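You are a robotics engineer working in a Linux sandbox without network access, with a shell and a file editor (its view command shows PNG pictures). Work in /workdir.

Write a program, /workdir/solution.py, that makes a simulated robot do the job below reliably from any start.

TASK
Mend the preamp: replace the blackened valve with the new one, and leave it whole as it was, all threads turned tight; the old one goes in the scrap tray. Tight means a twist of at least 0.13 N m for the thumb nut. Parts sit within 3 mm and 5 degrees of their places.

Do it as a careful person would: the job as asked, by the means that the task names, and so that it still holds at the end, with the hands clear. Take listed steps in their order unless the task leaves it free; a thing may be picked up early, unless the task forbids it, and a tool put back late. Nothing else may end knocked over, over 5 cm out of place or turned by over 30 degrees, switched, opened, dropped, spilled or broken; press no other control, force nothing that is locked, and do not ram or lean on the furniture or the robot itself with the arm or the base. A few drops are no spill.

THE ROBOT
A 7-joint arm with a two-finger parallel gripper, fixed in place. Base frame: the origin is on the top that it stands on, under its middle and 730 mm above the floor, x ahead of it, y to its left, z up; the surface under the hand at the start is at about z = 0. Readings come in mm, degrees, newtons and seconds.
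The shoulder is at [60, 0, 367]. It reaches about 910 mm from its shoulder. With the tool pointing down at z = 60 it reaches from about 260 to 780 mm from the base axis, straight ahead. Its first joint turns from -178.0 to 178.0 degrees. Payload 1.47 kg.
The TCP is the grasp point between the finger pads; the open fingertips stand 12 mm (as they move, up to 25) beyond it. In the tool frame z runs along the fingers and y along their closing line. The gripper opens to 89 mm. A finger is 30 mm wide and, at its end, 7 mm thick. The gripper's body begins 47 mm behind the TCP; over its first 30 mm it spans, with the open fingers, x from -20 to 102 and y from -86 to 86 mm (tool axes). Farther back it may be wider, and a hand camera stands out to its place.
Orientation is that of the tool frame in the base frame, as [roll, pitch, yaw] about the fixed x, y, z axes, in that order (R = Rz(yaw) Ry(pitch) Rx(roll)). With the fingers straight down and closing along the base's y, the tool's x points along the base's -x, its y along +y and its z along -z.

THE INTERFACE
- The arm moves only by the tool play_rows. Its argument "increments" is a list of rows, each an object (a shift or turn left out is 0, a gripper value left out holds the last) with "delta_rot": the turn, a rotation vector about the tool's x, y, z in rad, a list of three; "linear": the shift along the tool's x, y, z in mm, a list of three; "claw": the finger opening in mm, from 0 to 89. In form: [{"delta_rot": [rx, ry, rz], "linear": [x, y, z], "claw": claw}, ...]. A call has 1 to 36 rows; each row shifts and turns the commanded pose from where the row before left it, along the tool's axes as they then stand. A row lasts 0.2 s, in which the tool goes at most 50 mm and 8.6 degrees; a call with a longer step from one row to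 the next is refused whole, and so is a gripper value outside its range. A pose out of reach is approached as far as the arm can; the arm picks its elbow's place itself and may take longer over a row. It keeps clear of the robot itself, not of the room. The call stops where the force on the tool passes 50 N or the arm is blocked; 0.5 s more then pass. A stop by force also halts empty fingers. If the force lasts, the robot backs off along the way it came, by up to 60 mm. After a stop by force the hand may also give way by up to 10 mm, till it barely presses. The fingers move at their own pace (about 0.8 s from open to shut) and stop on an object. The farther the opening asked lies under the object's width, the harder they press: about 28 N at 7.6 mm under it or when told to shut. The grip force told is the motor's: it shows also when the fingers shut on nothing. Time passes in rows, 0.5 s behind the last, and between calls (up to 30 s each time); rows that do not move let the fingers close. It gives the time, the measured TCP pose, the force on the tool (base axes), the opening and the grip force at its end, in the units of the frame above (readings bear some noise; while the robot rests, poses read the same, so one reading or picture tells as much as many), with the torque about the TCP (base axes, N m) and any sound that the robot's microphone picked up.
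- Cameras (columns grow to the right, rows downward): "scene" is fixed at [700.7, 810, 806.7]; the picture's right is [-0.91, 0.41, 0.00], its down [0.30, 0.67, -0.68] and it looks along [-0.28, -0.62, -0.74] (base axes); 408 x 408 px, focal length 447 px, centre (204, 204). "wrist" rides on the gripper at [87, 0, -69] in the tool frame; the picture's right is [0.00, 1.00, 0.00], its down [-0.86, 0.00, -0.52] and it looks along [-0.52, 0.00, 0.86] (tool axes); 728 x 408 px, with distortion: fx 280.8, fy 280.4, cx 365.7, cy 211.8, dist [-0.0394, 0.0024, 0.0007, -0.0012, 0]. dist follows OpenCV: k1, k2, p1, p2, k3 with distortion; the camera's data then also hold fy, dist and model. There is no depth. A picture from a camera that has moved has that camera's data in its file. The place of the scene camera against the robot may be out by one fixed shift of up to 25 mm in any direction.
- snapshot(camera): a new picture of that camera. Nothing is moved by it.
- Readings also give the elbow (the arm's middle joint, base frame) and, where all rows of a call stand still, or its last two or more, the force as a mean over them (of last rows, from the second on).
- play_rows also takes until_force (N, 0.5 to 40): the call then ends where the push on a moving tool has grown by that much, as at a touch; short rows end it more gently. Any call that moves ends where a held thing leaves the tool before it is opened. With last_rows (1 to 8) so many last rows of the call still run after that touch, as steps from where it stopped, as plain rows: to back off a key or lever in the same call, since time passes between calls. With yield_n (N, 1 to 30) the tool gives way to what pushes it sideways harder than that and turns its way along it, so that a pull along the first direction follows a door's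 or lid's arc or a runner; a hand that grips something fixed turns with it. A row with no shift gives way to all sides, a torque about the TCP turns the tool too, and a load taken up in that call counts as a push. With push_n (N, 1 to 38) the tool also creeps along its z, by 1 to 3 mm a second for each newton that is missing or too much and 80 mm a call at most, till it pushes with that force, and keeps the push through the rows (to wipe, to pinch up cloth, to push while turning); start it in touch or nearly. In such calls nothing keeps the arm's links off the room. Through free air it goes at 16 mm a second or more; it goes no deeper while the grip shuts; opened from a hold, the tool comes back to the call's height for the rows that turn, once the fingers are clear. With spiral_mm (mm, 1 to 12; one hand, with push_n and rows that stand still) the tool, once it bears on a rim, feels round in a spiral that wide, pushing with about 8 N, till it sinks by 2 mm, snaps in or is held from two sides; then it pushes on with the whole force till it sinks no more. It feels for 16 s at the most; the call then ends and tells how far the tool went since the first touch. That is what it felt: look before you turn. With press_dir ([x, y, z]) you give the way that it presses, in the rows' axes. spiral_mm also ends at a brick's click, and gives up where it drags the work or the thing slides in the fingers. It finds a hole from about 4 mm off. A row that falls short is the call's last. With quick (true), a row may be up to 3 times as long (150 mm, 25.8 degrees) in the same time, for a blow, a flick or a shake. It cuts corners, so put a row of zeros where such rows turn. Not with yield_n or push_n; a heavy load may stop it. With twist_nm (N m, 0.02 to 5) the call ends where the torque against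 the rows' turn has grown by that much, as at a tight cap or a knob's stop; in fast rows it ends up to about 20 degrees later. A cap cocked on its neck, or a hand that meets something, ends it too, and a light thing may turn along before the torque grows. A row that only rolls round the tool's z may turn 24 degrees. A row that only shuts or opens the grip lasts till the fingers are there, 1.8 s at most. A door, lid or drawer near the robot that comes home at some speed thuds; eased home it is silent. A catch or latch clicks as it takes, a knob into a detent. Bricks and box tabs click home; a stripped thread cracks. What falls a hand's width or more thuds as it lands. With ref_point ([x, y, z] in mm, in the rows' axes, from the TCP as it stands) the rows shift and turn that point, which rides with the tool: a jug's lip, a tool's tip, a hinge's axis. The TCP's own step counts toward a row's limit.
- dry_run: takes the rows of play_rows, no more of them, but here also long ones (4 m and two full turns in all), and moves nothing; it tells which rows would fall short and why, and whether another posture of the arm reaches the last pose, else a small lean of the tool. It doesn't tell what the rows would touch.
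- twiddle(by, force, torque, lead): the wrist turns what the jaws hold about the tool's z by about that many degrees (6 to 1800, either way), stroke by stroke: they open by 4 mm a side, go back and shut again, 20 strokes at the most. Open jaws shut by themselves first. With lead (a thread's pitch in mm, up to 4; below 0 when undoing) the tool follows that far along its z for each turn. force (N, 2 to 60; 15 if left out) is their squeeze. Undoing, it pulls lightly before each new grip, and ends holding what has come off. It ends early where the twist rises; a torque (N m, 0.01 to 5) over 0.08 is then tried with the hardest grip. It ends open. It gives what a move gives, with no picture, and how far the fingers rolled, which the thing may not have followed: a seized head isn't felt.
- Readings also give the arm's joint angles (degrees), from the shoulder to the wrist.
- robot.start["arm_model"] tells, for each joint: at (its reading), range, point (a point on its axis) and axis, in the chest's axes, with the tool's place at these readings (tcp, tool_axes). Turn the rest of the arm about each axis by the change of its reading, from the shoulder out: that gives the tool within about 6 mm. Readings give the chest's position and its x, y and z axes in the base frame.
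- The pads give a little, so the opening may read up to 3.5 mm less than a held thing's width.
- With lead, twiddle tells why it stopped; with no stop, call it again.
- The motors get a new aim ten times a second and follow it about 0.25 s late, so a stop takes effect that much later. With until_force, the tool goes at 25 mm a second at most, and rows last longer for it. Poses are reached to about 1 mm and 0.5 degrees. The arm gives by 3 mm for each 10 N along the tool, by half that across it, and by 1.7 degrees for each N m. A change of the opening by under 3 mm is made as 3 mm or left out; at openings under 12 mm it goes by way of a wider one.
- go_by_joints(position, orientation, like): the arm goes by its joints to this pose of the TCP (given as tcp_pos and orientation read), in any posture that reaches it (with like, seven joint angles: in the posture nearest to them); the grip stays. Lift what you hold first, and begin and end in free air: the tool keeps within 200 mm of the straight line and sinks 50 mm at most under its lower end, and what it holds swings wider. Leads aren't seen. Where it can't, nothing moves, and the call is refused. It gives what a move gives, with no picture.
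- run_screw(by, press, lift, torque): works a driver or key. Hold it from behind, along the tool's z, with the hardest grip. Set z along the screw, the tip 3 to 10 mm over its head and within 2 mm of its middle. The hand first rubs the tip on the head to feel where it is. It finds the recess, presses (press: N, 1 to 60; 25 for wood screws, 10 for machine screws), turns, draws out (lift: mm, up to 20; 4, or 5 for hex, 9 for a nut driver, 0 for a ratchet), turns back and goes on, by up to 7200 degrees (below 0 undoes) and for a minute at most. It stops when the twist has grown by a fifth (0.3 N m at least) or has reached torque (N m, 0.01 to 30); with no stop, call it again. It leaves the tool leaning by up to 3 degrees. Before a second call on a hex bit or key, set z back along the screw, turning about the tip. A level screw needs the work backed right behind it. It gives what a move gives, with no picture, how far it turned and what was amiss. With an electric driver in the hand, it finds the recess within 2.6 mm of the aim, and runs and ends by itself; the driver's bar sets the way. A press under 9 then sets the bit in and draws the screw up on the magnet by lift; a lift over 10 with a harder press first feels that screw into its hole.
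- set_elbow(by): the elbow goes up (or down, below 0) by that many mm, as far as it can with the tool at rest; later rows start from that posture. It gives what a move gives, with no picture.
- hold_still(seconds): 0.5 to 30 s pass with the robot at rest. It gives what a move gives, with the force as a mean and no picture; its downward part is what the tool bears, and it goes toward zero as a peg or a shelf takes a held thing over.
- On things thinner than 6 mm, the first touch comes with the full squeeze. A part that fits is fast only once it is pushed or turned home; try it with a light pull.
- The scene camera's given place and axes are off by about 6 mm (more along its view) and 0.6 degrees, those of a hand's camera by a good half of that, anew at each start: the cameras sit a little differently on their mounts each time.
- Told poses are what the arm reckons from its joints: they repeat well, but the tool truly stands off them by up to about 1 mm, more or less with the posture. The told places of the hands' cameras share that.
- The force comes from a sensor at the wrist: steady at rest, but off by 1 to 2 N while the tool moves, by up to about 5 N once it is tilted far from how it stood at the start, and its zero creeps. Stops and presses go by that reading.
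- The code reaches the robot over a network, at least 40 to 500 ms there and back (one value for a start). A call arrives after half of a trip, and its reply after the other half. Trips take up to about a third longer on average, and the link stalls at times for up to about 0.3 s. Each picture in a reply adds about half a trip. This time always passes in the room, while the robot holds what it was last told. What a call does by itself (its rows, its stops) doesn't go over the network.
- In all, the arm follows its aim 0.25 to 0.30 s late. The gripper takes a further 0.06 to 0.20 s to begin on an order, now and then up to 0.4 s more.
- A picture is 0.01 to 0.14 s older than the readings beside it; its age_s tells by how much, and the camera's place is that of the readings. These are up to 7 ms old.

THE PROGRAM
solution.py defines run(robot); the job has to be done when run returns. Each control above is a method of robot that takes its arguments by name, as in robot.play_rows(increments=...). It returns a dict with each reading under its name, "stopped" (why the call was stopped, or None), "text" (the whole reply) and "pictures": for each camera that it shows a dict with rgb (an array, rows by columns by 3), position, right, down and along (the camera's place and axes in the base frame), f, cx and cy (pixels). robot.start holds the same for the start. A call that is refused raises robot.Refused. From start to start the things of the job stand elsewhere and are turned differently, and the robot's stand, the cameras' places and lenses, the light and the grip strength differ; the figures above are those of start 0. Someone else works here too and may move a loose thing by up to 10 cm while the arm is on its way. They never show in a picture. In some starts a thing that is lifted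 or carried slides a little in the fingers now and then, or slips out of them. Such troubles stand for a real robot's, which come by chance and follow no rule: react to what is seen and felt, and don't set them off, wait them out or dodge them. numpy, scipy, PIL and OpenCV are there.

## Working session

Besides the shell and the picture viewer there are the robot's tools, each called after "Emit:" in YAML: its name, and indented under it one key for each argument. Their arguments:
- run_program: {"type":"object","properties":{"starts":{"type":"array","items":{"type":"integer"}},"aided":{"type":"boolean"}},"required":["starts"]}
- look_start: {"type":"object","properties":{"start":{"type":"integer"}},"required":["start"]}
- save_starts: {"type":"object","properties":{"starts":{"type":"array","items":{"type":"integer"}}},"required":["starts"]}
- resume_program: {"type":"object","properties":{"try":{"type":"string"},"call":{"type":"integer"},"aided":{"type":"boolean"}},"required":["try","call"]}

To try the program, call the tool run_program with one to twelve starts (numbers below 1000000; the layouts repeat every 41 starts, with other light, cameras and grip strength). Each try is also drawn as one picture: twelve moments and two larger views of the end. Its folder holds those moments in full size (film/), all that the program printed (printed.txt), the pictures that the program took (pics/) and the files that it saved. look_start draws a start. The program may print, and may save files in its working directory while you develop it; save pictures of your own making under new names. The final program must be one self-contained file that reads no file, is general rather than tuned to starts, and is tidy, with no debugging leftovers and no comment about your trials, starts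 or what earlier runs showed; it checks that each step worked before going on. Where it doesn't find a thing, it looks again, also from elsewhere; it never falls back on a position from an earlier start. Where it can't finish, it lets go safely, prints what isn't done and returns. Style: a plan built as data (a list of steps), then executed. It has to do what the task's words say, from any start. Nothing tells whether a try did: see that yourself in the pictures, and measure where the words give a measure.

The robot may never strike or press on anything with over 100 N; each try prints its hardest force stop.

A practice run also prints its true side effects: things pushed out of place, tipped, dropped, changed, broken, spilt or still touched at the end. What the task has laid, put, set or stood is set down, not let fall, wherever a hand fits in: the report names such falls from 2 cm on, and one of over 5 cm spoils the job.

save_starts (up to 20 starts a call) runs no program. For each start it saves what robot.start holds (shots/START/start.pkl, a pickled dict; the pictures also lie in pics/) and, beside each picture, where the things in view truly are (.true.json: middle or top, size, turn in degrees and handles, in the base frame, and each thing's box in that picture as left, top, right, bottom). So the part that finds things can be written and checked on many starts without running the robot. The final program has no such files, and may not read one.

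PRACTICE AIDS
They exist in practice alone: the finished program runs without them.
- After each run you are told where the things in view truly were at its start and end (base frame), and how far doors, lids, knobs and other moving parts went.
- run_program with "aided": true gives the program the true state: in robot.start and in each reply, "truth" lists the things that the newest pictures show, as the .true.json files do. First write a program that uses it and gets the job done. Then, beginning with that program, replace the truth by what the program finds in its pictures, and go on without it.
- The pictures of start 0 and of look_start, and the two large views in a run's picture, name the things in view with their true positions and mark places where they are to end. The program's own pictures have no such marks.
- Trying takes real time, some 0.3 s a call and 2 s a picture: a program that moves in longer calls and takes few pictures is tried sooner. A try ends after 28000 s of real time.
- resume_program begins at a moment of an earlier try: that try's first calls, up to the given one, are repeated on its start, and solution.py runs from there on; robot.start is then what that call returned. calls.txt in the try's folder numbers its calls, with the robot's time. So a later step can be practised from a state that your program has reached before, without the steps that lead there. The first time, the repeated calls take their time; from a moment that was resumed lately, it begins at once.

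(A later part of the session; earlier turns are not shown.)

```bash
cd /workdir && cat src/*.py > solution.py && python -c "import ast;ast.parse(open('solution.py').read())" && wc -l solution.py && sed -n 1,60p solution.py && grep -n "#" solution.py | grep -v "^\S*# ---" | head -80
```

```text
2146 solution.py
"""Mend the valve preamp: nuts off, guard off, valves swapped, guard on, nuts tight.

Things are found in the hand camera's pictures by fitting the edges of simple
models to them; the same fit calibrates the camera on its mount.  The job is a
list of steps (see make_plan), each of which checks its own result.
Lengths are in mm, angles in degrees unless they are rotation vectors.
"""
from contextlib import suppress
from dataclasses import dataclass, field
from functools import cached_property
from itertools import product

import cv2
import numpy as np
from scipy import ndimage
from scipy.spatial.transform import Rotation


class Failed(Exception):
    """A step did not work, and may be tried again."""


# ------------------------------------------------------------------ geometry

UP = np.array([0.0, 0.0, 1.0])


def vec(*parts):
    return np.array(parts, float)


def unit(v):
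    return v / np.maximum(np.linalg.norm(v, axis=-1, keepdims=True), 1e-9)


def turn(axis, degrees):
    return Rotation.from_euler(axis, degrees, degrees=True).as_matrix()


def turn_by(rotvec):
    return Rotation.from_rotvec(rotvec).as_matrix()


def turn_between(a, b):
    """The rotation vector, in a's axes, that takes the frame a to the frame b."""
    return Rotation.from_matrix(a.T @ b).as_rotvec()


def heading(degrees):
    return vec(np.cos(np.radians(degrees)), np.sin(np.radians(degrees)), 0)


def azimuth(v):
    return float(np.degrees(np.arctan2(v[1], v[0])))


def wrap(degrees):
    return (degrees + 180) % 360 - 180


464:                # Each view's own pose is a little off, which limits what it can tell.
488:# The preamp's frame lies on the bench midway between its studs, with y toward its back.
492:THREAD = 2180.0  # how far a nut turns from tight till it is free
555:# Hues (see View.hues) against those of the bench's wood: their middle and their spread.
655:# A thing's looks are patches: their materials, their weight (below 0: anything else) and their points.
663:    turns: int = 36  # at how many turns its looks are tried
664:    yaws: tuple = (0, 6, -6)  # by how much it may be turned from what they tell
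665:    repeats: tuple = ()  # shifts along it after which its edges look nearly the same
760:        # Leaflets lean back from one side of the mat, and the bench's working room lies across from them.
761:        # The floor looks like the bench's wood, so elsewhere the bench counts only as far as things stand on it.
822:WIDE, NARROW = 16.0, 9.0  # how much wider than a part the jaws open, as a rule and in a tight place
1073:    GIVE = vec(0.2, 0.2, 0.45)  # mm for each newton, with the tool upright
1200:# Rounds of views over the bench: bearing from the mat's, radius, lean and height.
1231:    # Looking
1347:    # Travelling
1416:    # Picking up
1544:    # Setting down
1610:            # Tipped by some 60 degrees from how it was gripped, it settles on its face.
1633:NUT_GRIP, GUARD_GRIP, VALVE_GRIP = 27.5, 15.5, 54.0  # the TCP's height over each part's origin
1634:TIGHT = 0.22  # N m
1671:    # Bringing the preamp within reach
1711:    # Thumb nuts
1828:    # Taking parts out of the preamp and seating them in it
1905:            if threaded and arm.force[2] < idle - 4.5:  # It has caught its thread after all.
1924:    # The guard
1940:    # The valves
2057:    # Ending and recovering
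```

Emit:
run_program:
  starts: [205,206,207,208,209,210,211,212,213,214,215,216]
  aided: false

```text
start 205: the program ran to its end; ended at 825 s after 507 calls; force stops 0; side effects: none; picture: runs/055_start205/film.png
truly, at the start (base frame, mm): valve preamp middle [554.0, 371.0, 58.0], turned -114.0 degrees; valve guard middle [538.0, 379.0, 100.0], turned -114.0 degrees; valve middle [550.0, 406.0, 61.0], turned -114.0 degrees; valve middle [405.0, 238.0, 15.0], turned 122.0 degrees; thumb nut middle [570.0, 454.0, 112.0], turned -114.0 degrees; thumb nut middle [505.0, 304.0, 112.0], turned -114.0 degrees; blackened valve middle [526.0, 351.0, 61.0], turned -114.0 degrees; scrap tray top [498.0, 67.0, 4.0], turned 67.0 degrees; scrap tray middle [498.0, 67.0, 13.0], turned 67.0 degrees; noise module middle [424.0, -109.0, 26.0], turned -138.0 degrees
truly, at the end (base frame, mm): valve preamp middle [554.0, 371.0, 58.0], turned -113.0 degrees; valve guard middle [537.0, 379.0, 100.0], turned -113.0 degrees; valve middle [549.0, 406.0, 61.0], turned -113.0 degrees; valve middle [525.0, 352.0, 61.0], turned -113.0 degrees; thumb nut middle [570.0, 454.0, 112.0], turned -111.0 degrees; thumb nut middle [505.0, 303.0, 112.0], turned 39.0 degrees; blackened valve middle [496.0, 70.0, 19.0], turned -81.0 degrees; scrap tray top [499.0, 67.0, 4.0], turned 67.0 degrees; scrap tray middle [499.0, 67.0, 13.0], turned 67.0 degrees
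The preamp is mended.

start 206: the program ran to its end; ended at 1393 s after 723 calls; force stops 0; side effects: none; picture: runs/055_start206/film.png
truly, at the start (base frame, mm): valve preamp middle [451.0, 250.0, 58.0], turned -146.0 degrees; valve guard middle [441.0, 265.0, 100.0], turned -146.0 degrees; valve middle [466.0, 281.0, 61.0], turned -146.0 degrees; valve middle [572.0, 70.0, 15.0], turned -62.0 degrees; thumb nut middle [510.0, 310.0, 112.0], turned -146.0 degrees; thumb nut middle [373.0, 219.0, 112.0], turned -146.0 degrees; blackened valve middle [416.0, 248.0, 61.0], turned -146.0 degrees; scrap tray top [495.0, -35.0, 4.0], turned -135.0 degrees; noise module middle [424.0, -109.0, 26.0], turned -138.0 degrees; scrap tray middle [495.0, -35.0, 13.0], turned -135.0 degrees; preamp leaflet middle [719.0, -93.0, 133.0], turned -134.0 degrees; modular synth case middle [245.0, -175.0, 22.0], turned -135.0 degrees; modular synth leaflet middle [406.0, -420.0, 133.0], turned -135.0 degrees
truly, at the end (base frame, mm): valve preamp middle [451.0, 250.0, 58.0], turned -146.0 degrees; valve guard middle [442.0, 265.0, 100.0], turned -146.0 degrees; valve middle [466.0, 282.0, 61.0], turned -146.0 degrees; valve middle [416.0, 249.0, 61.0], turned -146.0 degrees; thumb nut middle [510.0, 310.0, 112.0], turned 159.0 degrees; thumb nut middle [373.0, 220.0, 112.0], turned -109.0 degrees; blackened valve middle [515.0, -17.0, 18.0], turned 47.0 degrees; scrap tray top [495.0, -35.0, 4.0], turned -135.0 degrees; valve block middle [716.0, 225.0, 10.0], turned -135.0 degrees; scrap tray middle [495.0, -35.0, 13.0], turned -135.0 degrees
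Trying to put the guard back: the guard slipped out of the jaws.
Trying to screw on the right thumb nut: the right thumb nut slipped out of the jaws.
Trying to screw on the right thumb nut: the right thumb nut took no thread that way up.
The preamp is mended.

start 207: the program ran to its end; ended at 870 s after 517 calls; force stops 0; side effects: none; picture: runs/055_start207/film.png
truly, at the start (base frame, mm): valve preamp middle [518.0, 317.0, 58.0], turned -142.0 degrees; valve guard middle [507.0, 332.0, 100.0], turned -142.0 degrees; valve middle [531.0, 350.0, 61.0], turned -142.0 degrees; valve middle [601.0, 225.0, 15.0], turned -133.0 degrees; thumb nut middle [572.0, 382.0, 112.0], turned -142.0 degrees; thumb nut middle [442.0, 281.0, 112.0], turned -142.0 degrees; blackened valve middle [483.0, 313.0, 61.0], turned -142.0 degrees; scrap tray top [530.0, 71.0, 4.0], turned -135.0 degrees
truly, at the end (base frame, mm): valve preamp middle [518.0, 318.0, 58.0], turned -142.0 degrees; valve guard middle [508.0, 332.0, 100.0], turned -142.0 degrees; valve middle [531.0, 350.0, 61.0], turned -142.0 degrees; valve middle [483.0, 314.0, 61.0], turned -142.0 degrees; thumb nut middle [572.0, 382.0, 112.0], turned -143.0 degrees; thumb nut middle [442.0, 281.0, 112.0], turned 180.0 degrees; blackened valve middle [527.0, 66.0, 19.0], turned 40.0 degrees; scrap tray top [530.0, 71.0, 4.0], turned -135.0 degrees; valve block middle [751.0, 331.0, 10.0], turned -135.0 degrees; scrap tray middle [530.0, 71.0, 13.0], turned -135.0 degrees
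The preamp is mended.

start 208: the program ran to its end; ended at 838 s after 494 calls; force stops 0; side effects: none; picture: runs/055_start208/film.png
truly, at the start (base frame, mm): valve preamp middle [521.0, 310.0, 58.0], turned -123.0 degrees; valve guard middle [506.0, 320.0, 100.0], turned -123.0 degrees; valve middle [523.0, 345.0, 61.0], turned -123.0 degrees; valve middle [662.0, 189.0, 15.0], turned 52.0 degrees; thumb nut middle [551.0, 389.0, 112.0], turned -123.0 degrees; thumb nut middle [461.0, 252.0, 112.0], turned -123.0 degrees; blackened valve middle [490.0, 295.0, 61.0], turned -123.0 degrees; scrap tray top [566.0, 36.0, 4.0], turned -135.0 degrees; noise module middle [495.0, -38.0, 26.0], turned -138.0 degrees; modular synth case middle [316.0, -104.0, 22.0], turned -135.0 degrees; scrap tray middle [566.0, 36.0, 13.0], turned -135.0 degrees; modular synth leaflet middle [477.0, -349.0, 133.0], turned -135.0 degrees; preamp leaflet middle [783.0, -20.0, 133.0], turned -136.0 degrees
truly, at the end (base frame, mm): valve preamp middle [521.0, 310.0, 58.0], turned -123.0 degrees; valve guard middle [506.0, 321.0, 100.0], turned -123.0 degrees; valve middle [522.0, 345.0, 61.0], turned -123.0 degrees; valve middle [489.0, 295.0, 61.0], turned -123.0 degrees; thumb nut middle [551.0, 389.0, 112.0], turned -124.0 degrees; thumb nut middle [461.0, 252.0, 112.0], turned -124.0 degrees; blackened valve middle [577.0, 35.0, 19.0], turned -128.0 degrees; scrap tray top [566.0, 36.0, 4.0], turned -135.0 degrees; valve block middle [786.0, 296.0, 10.0], turned -135.0 degrees; scrap tray middle [566.0, 36.0, 13.0], turned -135.0 degrees
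The preamp is mended.

start 209: the program ran to its end; ended at 1026 s after 597 calls; force stops 0; side effects: none; picture: runs/055_start209/film.png
truly, at the start (base frame, mm): valve preamp middle [637.0, 146.0, 58.0], turned -136.0 degrees; valve guard middle [625.0, 159.0, 100.0], turned -136.0 degrees; valve middle [646.0, 180.0, 61.0], turned -136.0 degrees; valve middle [785.0, 377.0, 15.0], turned 101.0 degrees; thumb nut middle [684.0, 216.0, 112.0], turned -136.0 degrees; thumb nut middle [566.0, 103.0, 112.0], turned -136.0 degrees; blackened valve middle [603.0, 139.0, 61.0], turned -136.0 degrees; scrap tray top [430.0, 122.0, 4.0], turned 41.0 degrees; noise module middle [424.0, -38.0, 26.0], turned -138.0 degrees; scrap tray middle [430.0, 122.0, 13.0], turned 41.0 degrees; preamp leaflet middle [734.0, -7.0, 133.0], turned -134.0 degrees; modular synth case middle [245.0, -104.0, 22.0], turned -135.0 degrees; modular synth leaflet middle [406.0, -349.0, 133.0], turned -135.0 degrees; valve block middle [715.0, 296.0, 10.0], turned -135.0 degrees
truly, at the end (base frame, mm): valve preamp middle [637.0, 146.0, 58.0], turned -136.0 degrees; valve guard middle [624.0, 159.0, 100.0], turned -136.0 degrees; valve middle [646.0, 180.0, 61.0], turned -136.0 degrees; valve middle [602.0, 139.0, 61.0], turned -136.0 degrees; thumb nut middle [683.0, 216.0, 112.0], turned -99.0 degrees; thumb nut middle [565.0, 103.0, 112.0], turned -80.0 degrees; blackened valve middle [427.0, 121.0, 19.0], turned -149.0 degrees; scrap tray top [430.0, 122.0, 4.0], turned 41.0 degrees; preamp leaflet middle [734.0, -7.0, 133.0], turned -134.0 degrees; valve block middle [715.0, 296.0, 10.0], turned -135.0 degrees; scrap tray middle [430.0, 122.0, 13.0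], turned 41.0 degrees; noise module middle [424.0, -38.0, 26.0], turned -138.0 degrees
Trying to put the guard back: the guard slipped out of the jaws.
Trying to screw on the left thumb nut: the jaws missed the left thumb nut.
Trying to screw on the left thumb nut: the left thumb nut slipped out of the jaws.
The preamp is mended.

start 210: the program ran to its end; ended at 972 s after 524 calls; force stops 0; side effects: none; picture: runs/055_start210/film.png
truly, at the start (base frame, mm): valve preamp middle [612.0, 388.0, 58.0], turned -111.0 degrees; valve guard middle [595.0, 395.0, 100.0], turned -111.0 degrees; valve middle [605.0, 423.0, 61.0], turned -111.0 degrees; valve middle [750.0, 200.0, 15.0], turned -69.0 degrees; thumb nut middle [623.0, 471.0, 112.0], turned -111.0 degrees; thumb nut middle [566.0, 318.0, 112.0], turned -111.0 degrees; blackened valve middle [584.0, 367.0, 61.0], turned -111.0 degrees; scrap tray top [632.0, 142.0, 4.0], turned 33.0 degrees; noise module middle [530.0, -3.0, 26.0], turned -138.0 degrees; modular synth case middle [351.0, -68.0, 22.0], turned -135.0 degrees; modular synth leaflet middle [512.0, -314.0, 133.0], turned -135.0 degrees; scrap tray middle [632.0, 142.0, 13.0], turned 33.0 degrees; screw block middle [245.0, -281.0, 8.0], turned -135.0 degrees; preamp leaflet middle [838.0, 72.0, 133.0], turned -133.0 degrees
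truly, at the end (base frame, mm): valve preamp middle [604.0, 386.0, 58.0], turned -110.0 degrees; valve guard middle [587.0, 393.0, 100.0], turned -110.0 degrees; valve middle [597.0, 420.0, 61.0], turned -110.0 degrees; valve middle [577.0, 364.0, 61.0], turned -110.0 degrees; thumb nut middle [615.0, 469.0, 112.0], turned -85.0 degrees; thumb nut middle [559.0, 315.0, 112.0], turned -1.0 degrees; blackened valve middle [634.0, 139.0, 19.0], turned 19.0 degrees; scrap tray top [632.0, 142.0, 4.0], turned 33.0 degrees; valve block middle [822.0, 331.0, 10.0], turned -135.0 degrees; scrap tray middle [632.0, 142.0, 13.0], turned 33.0 degrees
The preamp is mended.

start 211: the program ran to its end; ended at 957 s after 503 calls; force stops 0; side effects: none; picture: runs/055_start211/film.png
truly, at the start (base frame, mm): valve preamp middle [178.0, 598.0, 58.0], turned -96.0 degrees; valve guard middle [160.0, 600.0, 100.0], turned -96.0 degrees; valve middle [163.0, 630.0, 61.0], turned -96.0 degrees; valve middle [294.0, 655.0, 15.0], turned -91.0 degrees; thumb nut middle [169.0, 682.0, 112.0], turned -96.0 degrees; thumb nut middle [151.0, 519.0, 112.0], turned -96.0 degrees; blackened valve middle [157.0, 570.0, 61.0], turned -96.0 degrees; scrap tray top [220.0, 339.0, 4.0], turned 131.0 degrees; scrap tray middle [220.0, 339.0, 13.0], turned 131.0 degrees; valve block middle [347.0, 565.0, 10.0], turned -90.0 degrees; preamp leaflet middle [548.0, 435.0, 133.0], turned -80.0 degrees
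truly, at the end (base frame, mm): valve preamp middle [178.0, 598.0, 58.0], turned -96.0 degrees; valve guard middle [160.0, 599.0, 100.0], turned -96.0 degrees; valve middle [163.0, 630.0, 61.0], turned -96.0 degrees; valve middle [157.0, 571.0, 61.0], turned -96.0 degrees; thumb nut middle [169.0, 682.0, 112.0], turned -4.0 degrees; thumb nut middle [151.0, 518.0, 112.0], turned -126.0 degrees; blackened valve middle [218.0, 339.0, 19.0], turned 80.0 degrees; scrap tray top [220.0, 339.0, 4.0], turned 131.0 degrees; valve block middle [347.0, 565.0, 10.0], turned -90.0 degrees; scrap tray middle [220.0, 339.0, 13.0], turned 131.0 degrees
The preamp is mended.

start 212: the program ran to its end; ended at 977 s after 508 calls; force stops 0; side effects: none; picture: runs/055_start212/film.png
truly, at the start (base frame, mm): valve preamp middle [364.0, 92.0, 58.0], turned -115.0 degrees; valve guard middle [348.0, 99.0, 100.0], turned -115.0 degrees; valve middle [361.0, 127.0, 61.0], turned -115.0 degrees; valve middle [508.0, 270.0, 15.0], turned 103.0 degrees; thumb nut middle [383.0, 174.0, 112.0], turned -115.0 degrees; thumb nut middle [314.0, 25.0, 112.0], turned -115.0 degrees; blackened valve middle [335.0, 72.0, 61.0], turned -115.0 degrees; scrap tray top [495.0, -35.0, 4.0], turned -135.0 degrees; noise module middle [424.0, -109.0, 26.0], turned -138.0 degrees; scrap tray middle [495.0, -35.0, 13.0], turned -135.0 degrees; preamp leaflet middle [720.0, -82.0, 133.0], turned -135.0 degrees; modular synth case middle [245.0, -175.0, 22.0], turned -135.0 degrees; modular synth leaflet middle [406.0, -420.0, 133.0], turned -135.0 degrees
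truly, at the end (base frame, mm): valve preamp middle [364.0, 92.0, 58.0], turned -115.0 degrees; valve guard middle [349.0, 100.0, 100.0], turned -115.0 degrees; valve middle [361.0, 127.0, 61.0], turned -115.0 degrees; valve middle [335.0, 73.0, 61.0], turned -115.0 degrees; thumb nut middle [383.0, 174.0, 112.0], turned -87.0 degrees; thumb nut middle [313.0, 25.0, 112.0], turned 16.0 degrees; blackened valve middle [495.0, -32.0, 19.0], turned -166.0 degrees; scrap tray top [495.0, -35.0, 4.0], turned -135.0 degrees; scrap tray middle [495.0, -35.0, 13.0], turned -135.0 degrees; noise module middle [424.0, -109.0, 26.0], turned -138.0 degrees; modular synth case middle [245.0, -175.0, 22.0], turned -135.0 degrees
The preamp is mended.

start 213: the program ran to its end; ended at 889 s after 497 calls; force stops 0; side effects: none; picture: runs/055_start213/film.png
truly, at the start (base frame, mm): valve preamp middle [535.0, 299.0, 58.0], turned -143.0 degrees; valve guard middle [524.0, 314.0, 100.0], turned -143.0 degrees; valve middle [548.0, 332.0, 61.0], turned -143.0 degrees; valve middle [669.0, 251.0, 15.0], turned 26.0 degrees; thumb nut middle [589.0, 363.0, 112.0], turned -143.0 degrees; thumb nut middle [458.0, 264.0, 112.0], turned -143.0 degrees; blackened valve middle [500.0, 295.0, 61.0], turned -143.0 degrees; scrap tray top [566.0, 36.0, 4.0], turned -135.0 degrees; scrap tray middle [566.0, 36.0, 13.0], turned -135.0 degrees; noise module middle [495.0, -38.0, 26.0], turned -138.0 degrees
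truly, at the end (base frame, mm): valve preamp middle [535.0, 299.0, 58.0], turned -143.0 degrees; valve guard middle [524.0, 313.0, 100.0], turned -143.0 degrees; valve middle [547.0, 332.0, 61.0], turned -143.0 degrees; valve middle [500.0, 296.0, 61.0], turned -143.0 degrees; thumb nut middle [589.0, 363.0, 112.0], turned -159.0 degrees; thumb nut middle [458.0, 264.0, 112.0], turned -169.0 degrees; blackened valve middle [558.0, 27.0, 19.0], turned 42.0 degrees; scrap tray top [566.0, 36.0, 4.0], turned -135.0 degrees; valve block middle [786.0, 296.0, 10.0], turned -135.0 degrees; scrap tray middle [566.0, 36.0, 13.0], turned -135.0 degrees
The preamp is mended.

start 214: the program ran to its end; ended at 814 s after 473 calls; force stops 0; side effects: none; picture: runs/055_start214/film.png
truly, at the start (base frame, mm): valve preamp middle [604.0, 361.0, 58.0], turned -90.0 degrees; valve guard middle [586.0, 361.0, 100.0], turned -90.0 degrees; valve middle [586.0, 391.0, 61.0], turned -90.0 degrees; valve middle [388.0, 231.0, 15.0], turned 149.0 degrees; thumb nut middle [586.0, 443.0, 112.0], turned -90.0 degrees; thumb nut middle [586.0, 279.0, 112.0], turned -90.0 degrees; blackened valve middle [586.0, 331.0, 61.0], turned -90.0 degrees; scrap tray top [467.0, 86.0, 4.0], turned 30.0 degrees; scrap tray middle [467.0, 86.0, 13.0], turned 30.0 degrees; noise module middle [460.0, -74.0, 26.0], turned -138.0 degrees; modular synth case middle [281.0, -139.0, 22.0], turned -135.0 degrees; preamp leaflet middle [763.0, -2.0, 133.0], turned -131.0 degrees
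truly, at the end (base frame, mm): valve preamp middle [604.0, 361.0, 58.0], turned -90.0 degrees; valve guard middle [586.0, 360.0, 100.0], turned -89.0 degrees; valve middle [586.0, 391.0, 61.0], turned -90.0 degrees; valve middle [586.0, 331.0, 61.0], turned -90.0 degrees; thumb nut middle [586.0, 443.0, 112.0], turned -43.0 degrees; thumb nut middle [586.0, 279.0, 112.0], turned 119.0 degrees; blackened valve middle [460.0, 67.0, 19.0], turned 31.0 degrees; scrap tray top [467.0, 86.0, 4.0], turned 30.0 degrees; valve block middle [751.0, 260.0, 10.0], turned -135.0 degrees; scrap tray middle [467.0, 86.0, 13.0], turned 30.0 degrees
The preamp is mended.

start 215: the program ran to its end; ended at 894 s after 495 calls; force stops 0; side effects: none; picture: runs/055_start215/film.png
truly, at the start (base frame, mm): valve preamp middle [129.0, 612.0, 58.0], turned -82.0 degrees; valve guard middle [111.0, 609.0, 100.0], turned -82.0 degrees; valve middle [107.0, 639.0, 61.0], turned -82.0 degrees; valve middle [282.0, 747.0, 15.0], turned -141.0 degrees; thumb nut middle [99.0, 690.0, 112.0], turned -82.0 degrees; thumb nut middle [123.0, 528.0, 112.0], turned -82.0 degrees; blackened valve middle [115.0, 579.0, 61.0], turned -82.0 degrees; scrap tray top [206.0, 401.0, 4.0], turned -45.0 degrees; scrap tray middle [206.0, 401.0, 13.0], turned -45.0 degrees
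truly, at the end (base frame, mm): valve preamp middle [129.0, 612.0, 58.0], turned -82.0 degrees; valve guard middle [111.0, 610.0, 100.0], turned -82.0 degrees; valve middle [107.0, 639.0, 61.0], turned -82.0 degrees; valve middle [115.0, 580.0, 61.0], turned -82.0 degrees; thumb nut middle [100.0, 690.0, 112.0], turned -96.0 degrees; thumb nut middle [123.0, 528.0, 112.0], turned 33.0 degrees; blackened valve middle [209.0, 411.0, 19.0], turned 50.0 degrees; scrap tray top [206.0, 401.0, 4.0], turned -45.0 degrees; valve block middle [347.0, 665.0, 10.0], turned -90.0 degrees; scrap tray middle [206.0, 401.0, 13.0], turned -45.0 degrees
The preamp is mended.

start 216: the program ran to its end; ended at 951 s after 467 calls; force stops 0; side effects: none; picture: runs/055_start216/film.png
truly, at the start (base frame, mm): valve preamp middle [495.0, 325.0, 58.0], turned -136.0 degrees; valve guard middle [483.0, 338.0, 100.0], turned -136.0 degrees; valve middle [504.0, 359.0, 61.0], turned -136.0 degrees; valve middle [621.0, 264.0, 15.0], turned -55.0 degrees; thumb nut middle [541.0, 395.0, 112.0], turned -136.0 degrees; thumb nut middle [424.0, 280.0, 112.0], turned -136.0 degrees; blackened valve middle [461.0, 317.0, 61.0], turned -136.0 degrees
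truly, at the end (base frame, mm): valve preamp middle [495.0, 325.0, 58.0], turned -136.0 degrees; valve guard middle [483.0, 338.0, 100.0], turned -136.0 degrees; valve middle [504.0, 359.0, 61.0], turned -136.0 degrees; valve middle [461.0, 317.0, 61.0], turned -136.0 degrees; thumb nut middle [541.0, 395.0, 112.0], turned -137.0 degrees; thumb nut middle [424.0, 280.0, 112.0], turned -134.0 degrees; blackened valve middle [572.0, 119.0, 19.0], turned -89.0 degrees; scrap tray top [586.0, 104.0, 4.0], turned -91.0 degrees; scrap tray middle [586.0, 104.0, 13.0], turned -91.0 degrees
The preamp is mended.
```

```bash
cd /workdir && cat src/*.py | cmp - solution.py && echo "solution.py = plain build" ; ls runs/055_start206 runs/055_start206/film; for s in 205 206 207 208 209 210 211 212 213 214 215 216; do echo "== $s"; cat runs/055_start$s/printed.txt; done
```

```text
solution.py = plain build
runs/055_start206:
calls.txt
film
film.png
pics
printed.txt
solution.py

runs/055_start206/film:
00_0s.png
01_56s.png
02_91s.png
03_151s.png
04_213s.png
05_334s.png
06_471s.png
07_678s.png
08_795s.png
09_980s.png
10_1148s.png
11_1393s.png
== 205
The preamp is mended.
== 206
Trying to put the guard back: the guard slipped out of the jaws.
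Trying to screw on the right thumb nut: the right thumb nut slipped out of the jaws.
Trying to screw on the right thumb nut: the right thumb nut took no thread that way up.
The preamp is mended.
== 207
The preamp is mended.
== 208
The preamp is mended.
== 209
Trying to put the guard back: the guard slipped out of the jaws.
Trying to screw on the left thumb nut: the jaws missed the left thumb nut.
Trying to screw on the left thumb nut: the left thumb nut slipped out of the jaws.
The preamp is mended.
== 210
The preamp is mended.
== 211
The preamp is mended.
== 212
The preamp is mended.
== 213
The preamp is mended.
== 214
The preamp is mended.
== 215
The preamp is mended.
== 216
The preamp is mended.
```

View /workdir/runs/055_start206/film.png

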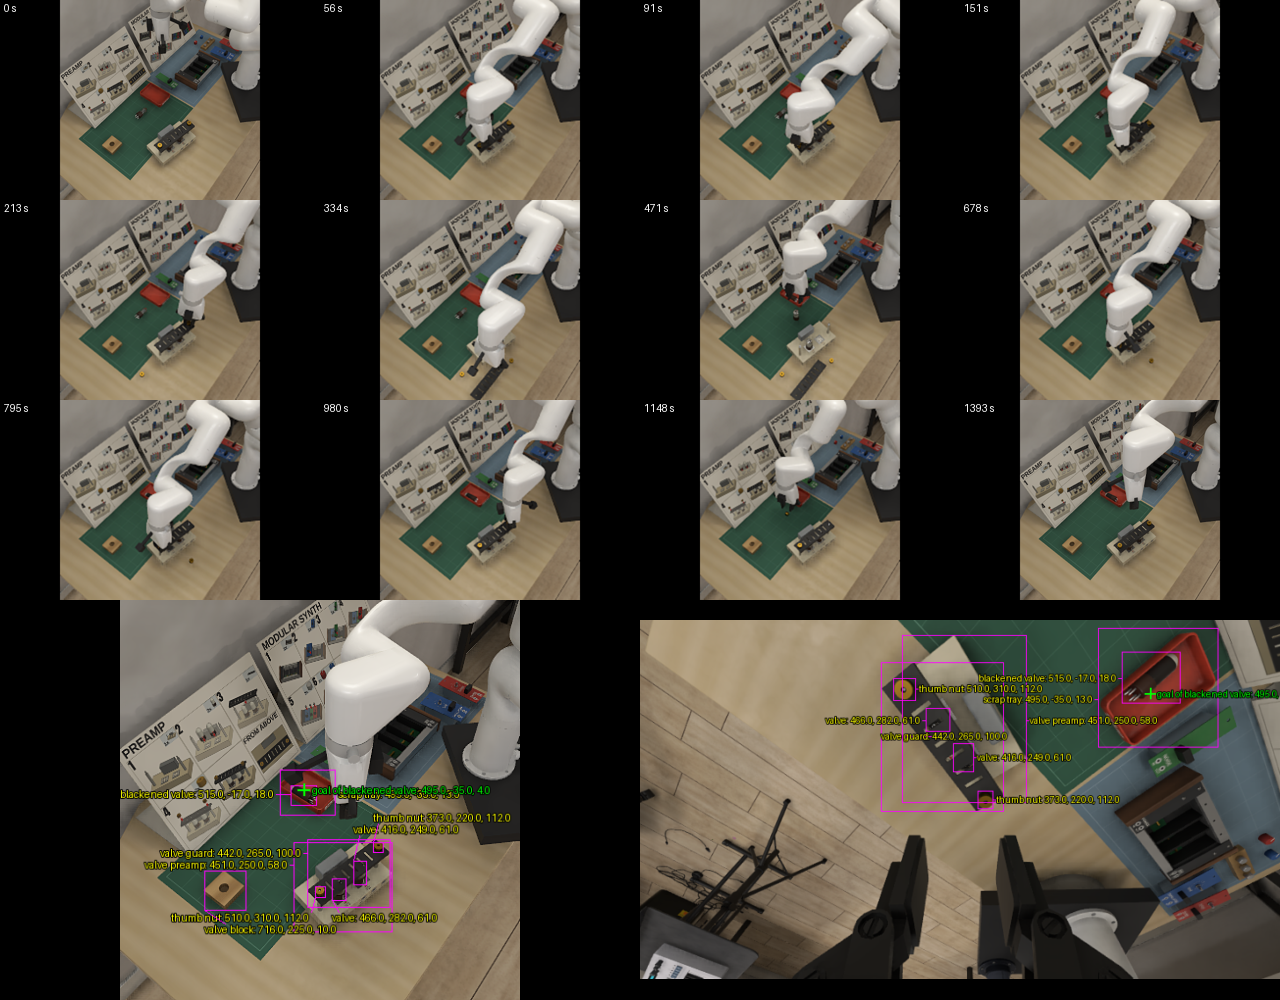

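```bash
cd /workdir && grep -n -A14 "def twiddle" solution.py; grep -i "twiddle" runs/055_start205/calls.txt | cut -c1-400; for s in 205 206 207 208 209 210 211 212 213 214 215 216; do echo -n "$s: "; grep -ci twiddle runs/055_start$s/calls.txt; done
```

```text
1164:    def twiddle(self, degrees, torque):
1165-        """Turn a nut on by up to some degrees; tell whether the twist rose to the torque."""
1166-        self.call(self.robot.twiddle, by=degrees, torque=torque, lead=PITCH, force=30)
1167-        self.aim = self.pose
1168-        return "rose to the torque" in self.text
1169-
1170-    def swing(self, goal, joints):
1171-        """Go to a pose by the joints, in stages if the way bends much, and by rows if that is refused."""
1172-        places, axes, _ = self.chain.forward(np.linspace(self.joints, joints, 13))
1173-        way = list(map(Pose, places, axes))
1174-        if np.linalg.norm(places[6] - places[::12].mean(0)) > 140 or places[6, 2] < places[::12, 2].min() - 25:
1175-            self.swing(way[6], (self.joints + joints) / 2)
1176-            return self.swing(goal, joints)
1177-        try:
1178-            self.call(self.robot.go_by_joints, position=goal.p.tolist(), like=joints.tolist(),
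411 663.8 s twiddle
492 793.9 s twiddle
493 800.4 s twiddle
494 813.4 s twiddle
205: 4
206: 3
207: 2
208: 3
209: 2
210: 2
211: 2
212: 2
213: 2
214: 2
215: 2
216: 2
```

Emit:
run_program:
  starts: [217,218,219,220,221,222,223,224,225,226,227,228]
  aided: false

```text
start 217: the program ran to its end; ended at 1055 s after 527 calls; force stops 0; side effects: none; picture: runs/056_start217/film.png
truly, at the start (base frame, mm): valve preamp middle [559.0, 398.0, 58.0], turned 171.0 degrees; valve guard middle [562.0, 416.0, 100.0], turned 171.0 degrees; valve middle [592.0, 411.0, 61.0], turned 171.0 degrees; valve middle [705.0, 211.0, 15.0], turned 91.0 degrees; thumb nut middle [643.0, 403.0, 112.0], turned 171.0 degrees; thumb nut middle [481.0, 429.0, 112.0], turned 171.0 degrees; blackened valve middle [533.0, 421.0, 61.0], turned 171.0 degrees; scrap tray top [517.0, 161.0, 4.0], turned -135.0 degrees; noise module middle [460.0, -3.0, 26.0], turned -138.0 degrees; scrap tray middle [517.0, 161.0, 13.0], turned -135.0 degrees; modular synth case middle [281.0, -68.0, 22.0], turned -135.0 degrees
truly, at the end (base frame, mm): valve preamp middle [560.0, 398.0, 58.0], turned 170.0 degrees; valve guard middle [563.0, 416.0, 100.0], turned 170.0 degrees; valve middle [592.0, 410.0, 61.0], turned 170.0 degrees; valve middle [533.0, 420.0, 62.0], turned 170.0 degrees; thumb nut middle [643.0, 402.0, 112.0], turned 121.0 degrees; thumb nut middle [482.0, 429.0, 112.0], turned -73.0 degrees; blackened valve middle [520.0, 162.0, 19.0], turned 56.0 degrees; scrap tray top [517.0, 161.0, 4.0], turned -135.0 degrees; valve block middle [751.0, 331.0, 10.0], turned -135.0 degrees; scrap tray middle [517.0, 161.0, 13.0], turned -135.0 degrees
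The preamp is mended.

start 218: the program ran to its end; ended at 900 s after 522 calls; force stops 0; side effects: none; picture: runs/056_start218/film.png
truly, at the start (base frame, mm): valve preamp middle [569.0, -268.0, 58.0], turned 120.0 degrees; valve guard middle [584.0, -259.0, 100.0], turned 120.0 degrees; valve middle [599.0, -285.0, 61.0], turned 120.0 degrees; valve middle [659.0, -99.0, 15.0], turned -93.0 degrees; thumb nut middle [625.0, -330.0, 112.0], turned 120.0 degrees; thumb nut middle [543.0, -188.0, 112.0], turned 120.0 degrees; blackened valve middle [569.0, -233.0, 61.0], turned 120.0 degrees; scrap tray top [375.0, -325.0, 4.0], turned 180.0 degrees
truly, at the end (base frame, mm): valve preamp middle [569.0, -268.0, 58.0], turned 120.0 degrees; valve guard middle [585.0, -258.0, 100.0], turned 120.0 degrees; valve middle [599.0, -285.0, 61.0], turned 120.0 degrees; valve middle [569.0, -233.0, 62.0], turned 120.0 degrees; thumb nut middle [625.0, -330.0, 112.0], turned -22.0 degrees; thumb nut middle [543.0, -188.0, 112.0], turned -169.0 degrees; blackened valve middle [379.0, -323.0, 19.0], turned -12.0 degrees; scrap tray top [375.0, -325.0, 4.0], turned 180.0 degrees; preamp leaflet middle [542.0, -514.0, 133.0], turned -179.0 degrees; valve block middle [715.0, -297.0, 10.0], turned 180.0 degrees; scrap tray middle [375.0, -325.0, 13.0], turned 180.0 degrees; noise module middle [273.0, -327.0, 26.0], turned 177.0 degrees
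Trying to take off the right thumb nut: the right thumb nut slipped out of the jaws.
The preamp is mended.

start 219: the program ran to its end; ended at 864 s after 508 calls; force stops 0; side effects: none; picture: runs/056_start219/film.png
truly, at the start (base frame, mm): valve preamp middle [548.0, 287.0, 58.0], turned -56.0 degrees; valve guard middle [533.0, 277.0, 100.0], turned -56.0 degrees; valve middle [516.0, 302.0, 61.0], turned -56.0 degrees; valve middle [710.0, 412.0, 15.0], turned 77.0 degrees; thumb nut middle [487.0, 345.0, 112.0], turned -56.0 degrees; thumb nut middle [578.0, 208.0, 112.0], turned -56.0 degrees; blackened valve middle [549.0, 252.0, 61.0], turned -56.0 degrees; scrap tray top [566.0, 36.0, 4.0], turned -135.0 degrees
truly, at the end (base frame, mm): valve preamp middle [547.0, 286.0, 58.0], turned -57.0 degrees; valve guard middle [533.0, 276.0, 100.0], turned -57.0 degrees; valve middle [516.0, 301.0, 61.0], turned -57.0 degrees; valve middle [549.0, 251.0, 61.0], turned -57.0 degrees; thumb nut middle [487.0, 345.0, 112.0], turned 39.0 degrees; thumb nut middle [577.0, 208.0, 112.0], turned 139.0 degrees; blackened valve middle [550.0, 39.0, 18.0], turned -157.0 degrees; scrap tray top [566.0, 36.0, 4.0], turned -135.0 degrees; valve block middle [786.0, 296.0, 10.0], turned -135.0 degrees; scrap tray middle [566.0, 36.0, 13.0], turned -135.0 degrees
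The preamp is mended.

start 220: the program ran to its end; ended at 838 s after 485 calls; force stops 0; side effects: none; picture: runs/056_start220/film.png
truly, at the start (base frame, mm): valve preamp middle [524.0, 371.0, 58.0], turned -155.0 degrees; valve guard middle [516.0, 388.0, 100.0], turned -155.0 degrees; valve middle [543.0, 401.0, 61.0], turned -155.0 degrees; valve middle [649.0, 501.0, 15.0], turned 130.0 degrees; thumb nut middle [590.0, 423.0, 112.0], turned -155.0 degrees; thumb nut middle [442.0, 352.0, 112.0], turned -155.0 degrees; blackened valve middle [489.0, 375.0, 61.0], turned -155.0 degrees; scrap tray top [690.0, 252.0, 4.0], turned -137.0 degrees
truly, at the end (base frame, mm): valve preamp middle [524.0, 371.0, 58.0], turned -155.0 degrees; valve guard middle [516.0, 388.0, 100.0], turned -155.0 degrees; valve middle [543.0, 401.0, 61.0], turned -155.0 degrees; valve middle [489.0, 375.0, 61.0], turned -155.0 degrees; thumb nut middle [590.0, 423.0, 112.0], turned 59.0 degrees; thumb nut middle [442.0, 352.0, 112.0], turned 4.0 degrees; blackened valve middle [696.0, 251.0, 19.0], turned 50.0 degrees; scrap tray top [690.0, 252.0, 4.0], turned -137.0 degrees; scrap tray middle [690.0, 252.0, 13.0], turned -137.0 degrees; noise module middle [530.0, 68.0, 26.0], turned -138.0 degrees; valve block middle [821.0, 402.0, 10.0], turned -135.0 degrees
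The preamp is mended.

start 221: the program ran to its end; ended at 941 s after 475 calls; force stops 0; side effects: none; picture: runs/056_start221/film.png
truly, at the start (base frame, mm): valve preamp middle [648.0, 141.0, 58.0], turned -148.0 degrees; valve guard middle [639.0, 156.0, 100.0], turned -148.0 degrees; valve middle [665.0, 172.0, 61.0], turned -148.0 degrees; valve middle [446.0, 259.0, 15.0], turned 53.0 degrees; thumb nut middle [709.0, 199.0, 112.0], turned -148.0 degrees; thumb nut middle [569.0, 113.0, 112.0], turned -148.0 degrees; blackened valve middle [613.0, 140.0, 61.0], turned -148.0 degrees; scrap tray top [607.0, 376.0, 4.0], turned 3.0 degrees; noise module middle [495.0, -38.0, 26.0], turned -138.0 degrees; modular synth case middle [316.0, -104.0, 22.0], turned -135.0 degrees; preamp leaflet middle [808.0, -1.0, 133.0], turned -133.0 degrees; scrap tray middle [607.0, 376.0, 13.0], turned 3.0 degrees
truly, at the end (base frame, mm): valve preamp middle [648.0, 141.0, 58.0], turned -148.0 degrees; valve guard middle [640.0, 156.0, 100.0], turned -148.0 degrees; valve middle [664.0, 172.0, 61.0], turned -148.0 degrees; valve middle [613.0, 140.0, 61.0], turned -148.0 degrees; thumb nut middle [709.0, 199.0, 112.0], turned -155.0 degrees; thumb nut middle [569.0, 113.0, 112.0], turned -151.0 degrees; blackened valve middle [607.0, 366.0, 19.0], turned 175.0 degrees; scrap tray top [607.0, 376.0, 4.0], turned 3.0 degrees; preamp leaflet middle [808.0, -1.0, 133.0], turned -133.0 degrees; valve block middle [786.0, 296.0, 10.0], turned -135.0 degrees; noise module middle [495.0, -38.0, 26.0], turned -138.0 degrees; scrap tray middle [607.0, 376.0, 13.0], turned 3.0 degrees
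The preamp is mended.

start 222: the program ran to its end; ended at 831 s after 493 calls; force stops 0; side effects: none; picture: runs/056_start222/film.png
truly, at the start (base frame, mm): valve preamp middle [482.0, 256.0, 58.0], turned -134.0 degrees; valve guard middle [469.0, 268.0, 100.0], turned -134.0 degrees; valve middle [490.0, 290.0, 61.0], turned -134.0 degrees; valve middle [664.0, 153.0, 15.0], turned 73.0 degrees; thumb nut middle [526.0, 327.0, 112.0], turned -134.0 degrees; thumb nut middle [412.0, 209.0, 112.0], turned -134.0 degrees; blackened valve middle [449.0, 247.0, 61.0], turned -134.0 degrees; scrap tray top [495.0, 36.0, 4.0], turned -135.0 degrees; noise module middle [424.0, -38.0, 26.0], turned -138.0 degrees; scrap tray middle [495.0, 36.0, 13.0], turned -135.0 degrees; modular synth case middle [245.0, -104.0, 22.0], turned -135.0 degrees; preamp leaflet middle [727.0, -9.0, 133.0], turned -137.0 degrees; modular synth leaflet middle [406.0, -349.0, 133.0], turned -135.0 degrees
truly, at the end (base frame, mm): valve preamp middle [482.0, 256.0, 58.0], turned -134.0 degrees; valve guard middle [470.0, 269.0, 100.0], turned -134.0 degrees; valve middle [490.0, 290.0, 61.0], turned -134.0 degrees; valve middle [449.0, 247.0, 61.0], turned -134.0 degrees; thumb nut middle [526.0, 327.0, 112.0], turned -146.0 degrees; thumb nut middle [412.0, 209.0, 112.0], turned -91.0 degrees; blackened valve middle [489.0, 61.0, 19.0], turned -128.0 degrees; scrap tray top [495.0, 36.0, 4.0], turned -135.0 degrees; scrap tray middle [495.0, 36.0, 13.0], turned -135.0 degrees; valve block middle [715.0, 296.0, 10.0], turned -135.0 degrees; preamp leaflet middle [727.0, -9.0, 133.0], turned -137.0 degrees; noise module middle [424.0, -38.0, 26.0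], turned -138.0 degrees
The preamp is mended.

start 223: the program ran to its end; ended at 986 s after 551 calls; force stops 0; side effects: none; picture: runs/056_start223/film.png
truly, at the start (base frame, mm): valve preamp middle [513.0, 395.0, 58.0], turned -88.0 degrees; valve guard middle [495.0, 395.0, 100.0], turned -88.0 degrees; valve middle [494.0, 425.0, 61.0], turned -88.0 degrees; valve middle [855.0, 258.0, 15.0], turned -153.0 degrees; thumb nut middle [493.0, 477.0, 112.0], turned -88.0 degrees; thumb nut middle [498.0, 313.0, 112.0], turned -88.0 degrees; blackened valve middle [496.0, 365.0, 61.0], turned -88.0 degrees; scrap tray top [721.0, 211.0, 4.0], turned -39.0 degrees
truly, at the end (base frame, mm): valve preamp middle [513.0, 396.0, 58.0], turned -88.0 degrees; valve guard middle [496.0, 396.0, 100.0], turned -88.0 degrees; valve middle [494.0, 425.0, 61.0], turned -88.0 degrees; valve middle [496.0, 365.0, 61.0], turned -88.0 degrees; thumb nut middle [492.0, 477.0, 112.0], turned -58.0 degrees; thumb nut middle [497.0, 313.0, 112.0], turned -128.0 degrees; blackened valve middle [720.0, 206.0, 19.0], turned 136.0 degrees; scrap tray top [721.0, 211.0, 4.0], turned -39.0 degrees; scrap tray middle [721.0, 211.0, 13.0], turned -39.0 degrees; valve block middle [822.0, 331.0, 10.0], turned -135.0 degrees
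Trying to screw on the right thumb nut: the right thumb nut slipped out of the jaws.
The preamp is mended.

start 224: the program ran to its end; ended at 881 s after 533 calls; force stops 0; side effects: none; picture: runs/056_start224/film.png
truly, at the start (base frame, mm): valve preamp middle [391.0, 214.0, 58.0], turned -111.0 degrees; valve guard middle [374.0, 221.0, 100.0], turned -111.0 degrees; valve middle [385.0, 249.0, 61.0], turned -111.0 degrees; valve middle [642.0, 349.0, 15.0], turned 127.0 degrees; thumb nut middle [404.0, 297.0, 112.0], turned -111.0 degrees; thumb nut middle [345.0, 144.0, 112.0], turned -111.0 degrees; blackened valve middle [364.0, 193.0, 61.0], turned -111.0 degrees; scrap tray top [529.0, 123.0, 4.0], turned -48.0 degrees
truly, at the end (base frame, mm): valve preamp middle [391.0, 214.0, 58.0], turned -111.0 degrees; valve guard middle [375.0, 221.0, 100.0], turned -111.0 degrees; valve middle [385.0, 249.0, 61.0], turned -111.0 degrees; valve middle [363.0, 193.0, 61.0], turned -111.0 degrees; thumb nut middle [404.0, 297.0, 112.0], turned 17.0 degrees; thumb nut middle [345.0, 144.0, 112.0], turned -94.0 degrees; blackened valve middle [525.0, 123.0, 19.0], turned -54.0 degrees; scrap tray top [529.0, 123.0, 4.0], turned -48.0 degrees; scrap tray middle [529.0, 123.0, 13.0], turned -48.0 degrees; noise module middle [424.0, -38.0, 26.0], turned -138.0 degrees
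Trying to take off the right thumb nut: the right thumb nut slipped out of the jaws.
The preamp is mended.

start 225: the program ran to its end; ended at 853 s after 477 calls; force stops 0; side effects: none; picture: runs/056_start225/film.png
truly, at the start (base frame, mm): valve preamp middle [550.0, 286.0, 58.0], turned -107.0 degrees; valve guard middle [533.0, 291.0, 100.0], turned -107.0 degrees; valve middle [542.0, 320.0, 61.0], turned -107.0 degrees; valve middle [638.0, 464.0, 15.0], turned -116.0 degrees; thumb nut middle [557.0, 370.0, 112.0], turned -107.0 degrees; thumb nut middle [509.0, 213.0, 112.0], turned -107.0 degrees; blackened valve middle [524.0, 262.0, 61.0], turned -107.0 degrees; scrap tray top [636.0, 106.0, 4.0], turned -135.0 degrees; modular synth leaflet middle [547.0, -278.0, 133.0], turned -135.0 degrees; modular synth case middle [387.0, -33.0, 22.0], turned -135.0 degrees; noise module middle [566.0, 33.0, 26.0], turned -138.0 degrees; screw block middle [281.0, -245.0, 8.0], turned -135.0 degrees; scrap tray middle [636.0, 106.0, 13.0], turned -135.0 degrees
truly, at the end (base frame, mm): valve preamp middle [550.0, 286.0, 58.0], turned -107.0 degrees; valve guard middle [533.0, 292.0, 100.0], turned -107.0 degrees; valve middle [542.0, 320.0, 61.0], turned -107.0 degrees; valve middle [524.0, 263.0, 61.0], turned -107.0 degrees; thumb nut middle [557.0, 370.0, 112.0], turned -50.0 degrees; thumb nut middle [509.0, 213.0, 112.0], turned -77.0 degrees; blackened valve middle [624.0, 110.0, 19.0], turned 48.0 degrees; scrap tray top [636.0, 106.0, 4.0], turned -135.0 degrees; scrap tray middle [636.0, 106.0, 13.0], turned -135.0 degrees; noise module middle [566.0, 33.0, 26.0], turned -138.0 degrees
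The preamp is mended.

start 226: the program ran to its end; ended at 791 s after 493 calls; force stops 0; side effects: none; picture: runs/056_start226/film.png
truly, at the start (base frame, mm): valve preamp middle [148.0, 610.0, 58.0], turned -47.0 degrees; valve guard middle [135.0, 597.0, 100.0], turned -47.0 degrees; valve middle [115.0, 619.0, 61.0], turned -47.0 degrees; valve middle [362.0, 343.0, 15.0], turned -5.0 degrees; thumb nut middle [79.0, 657.0, 112.0], turned -47.0 degrees; thumb nut middle [191.0, 537.0, 112.0], turned -47.0 degrees; blackened valve middle [155.0, 575.0, 61.0], turned -47.0 degrees; scrap tray top [211.0, 391.0, 4.0], turned -15.0 degrees; scrap tray middle [211.0, 391.0, 13.0], turned -15.0 degrees; noise module middle [377.0, 223.0, 26.0], turned -93.0 degrees; preamp leaflet middle [506.0, 502.0, 133.0], turned -87.0 degrees; valve block middle [347.0, 665.0, 10.0], turned -90.0 degrees
truly, at the end (base frame, mm): valve preamp middle [148.0, 610.0, 58.0], turned -47.0 degrees; valve guard middle [135.0, 598.0, 100.0], turned -47.0 degrees; valve middle [115.0, 619.0, 61.0], turned -47.0 degrees; valve middle [155.0, 576.0, 61.0], turned -47.0 degrees; thumb nut middle [79.0, 657.0, 112.0], turned -9.0 degrees; thumb nut middle [191.0, 537.0, 112.0], turned 132.0 degrees; blackened valve middle [212.0, 392.0, 19.0], turned 153.0 degrees; scrap tray top [211.0, 391.0, 4.0], turned -15.0 degrees; valve block middle [347.0, 665.0, 10.0], turned -90.0 degrees; scrap tray middle [211.0, 391.0, 13.0], turned -15.0 degrees; preamp leaflet middle [506.0, 502.0, 133.0], turned -87.0 degrees
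The preamp is mended.

start 227: the program ran to its end; ended at 882 s after 535 calls; force stops 0; side effects: none; picture: runs/056_start227/film.png
truly, at the start (base frame, mm): valve preamp middle [511.0, 333.0, 58.0], turned -118.0 degrees; valve guard middle [495.0, 341.0, 100.0], turned -118.0 degrees; valve middle [509.0, 368.0, 61.0], turned -118.0 degrees; valve middle [724.0, 422.0, 15.0], turned 34.0 degrees; thumb nut middle [534.0, 414.0, 112.0], turned -118.0 degrees; thumb nut middle [457.0, 268.0, 112.0], turned -118.0 degrees; blackened valve middle [481.0, 314.0, 61.0], turned -118.0 degrees; scrap tray top [530.0, 71.0, 4.0], turned -135.0 degrees; noise module middle [460.0, -3.0, 26.0], turned -138.0 degrees; scrap tray middle [530.0, 71.0, 13.0], turned -135.0 degrees; modular synth case middle [281.0, -68.0, 22.0], turned -135.0 degrees; preamp leaflet middle [765.0, 34.0, 133.0], turned -137.0 degrees; modular synth leaflet middle [441.0, -314.0, 133.0], turned -135.0 degrees
truly, at the end (base frame, mm): valve preamp middle [511.0, 332.0, 58.0], turned -118.0 degrees; valve guard middle [496.0, 341.0, 100.0], turned -117.0 degrees; valve middle [509.0, 367.0, 61.0], turned -118.0 degrees; valve middle [481.0, 314.0, 61.0], turned -118.0 degrees; thumb nut middle [533.0, 413.0, 112.0], turned 43.0 degrees; thumb nut middle [457.0, 268.0, 112.0], turned 38.0 degrees; blackened valve middle [528.0, 75.0, 19.0], turned 34.0 degrees; scrap tray top [530.0, 71.0, 4.0], turned -135.0 degrees; valve block middle [751.0, 331.0, 10.0], turned -135.0 degrees; scrap tray middle [530.0, 71.0, 13.0], turned -135.0 degrees
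Trying to take off the left thumb nut: the left thumb nut slipped out of the jaws.
The preamp is mended.

start 228: the program ran to its end; ended at 872 s after 516 calls; force stops 0; side effects: none; picture: runs/056_start228/film.png
truly, at the start (base frame, mm): valve preamp middle [642.0, 199.0, 58.0], turned -137.0 degrees; valve guard middle [630.0, 212.0, 100.0], turned -137.0 degrees; valve middle [652.0, 233.0, 61.0], turned -137.0 degrees; valve middle [592.0, 309.0, 15.0], turned 109.0 degrees; thumb nut middle [690.0, 268.0, 112.0], turned -137.0 degrees; thumb nut middle [569.0, 157.0, 112.0], turned -137.0 degrees; blackened valve middle [608.0, 192.0, 61.0], turned -137.0 degrees; scrap tray top [566.0, 35.0, 4.0], turned -135.0 degrees
truly, at the end (base frame, mm): valve preamp middle [640.0, 200.0, 58.0], turned -137.0 degrees; valve guard middle [628.0, 213.0, 100.0], turned -137.0 degrees; valve middle [650.0, 233.0, 61.0], turned -137.0 degrees; valve middle [607.0, 192.0, 61.0], turned -137.0 degrees; thumb nut middle [688.0, 269.0, 112.0], turned -65.0 degrees; thumb nut middle [568.0, 157.0, 112.0], turned -9.0 degrees; blackened valve middle [564.0, 43.0, 19.0], turned -98.0 degrees; scrap tray top [566.0, 35.0, 4.0], turned -135.0 degrees; preamp leaflet middle [799.0, -6.0, 133.0], turned -131.0 degrees; valve block middle [786.0, 296.0, 10.0], turned -135.0 degrees; scrap tray middle [566.0, 35.0, 13.0], turned -135.0 degrees; noise module middle [495.0, -38.0, 26.0], turned -138.0 degrees
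The preamp is mended.
```

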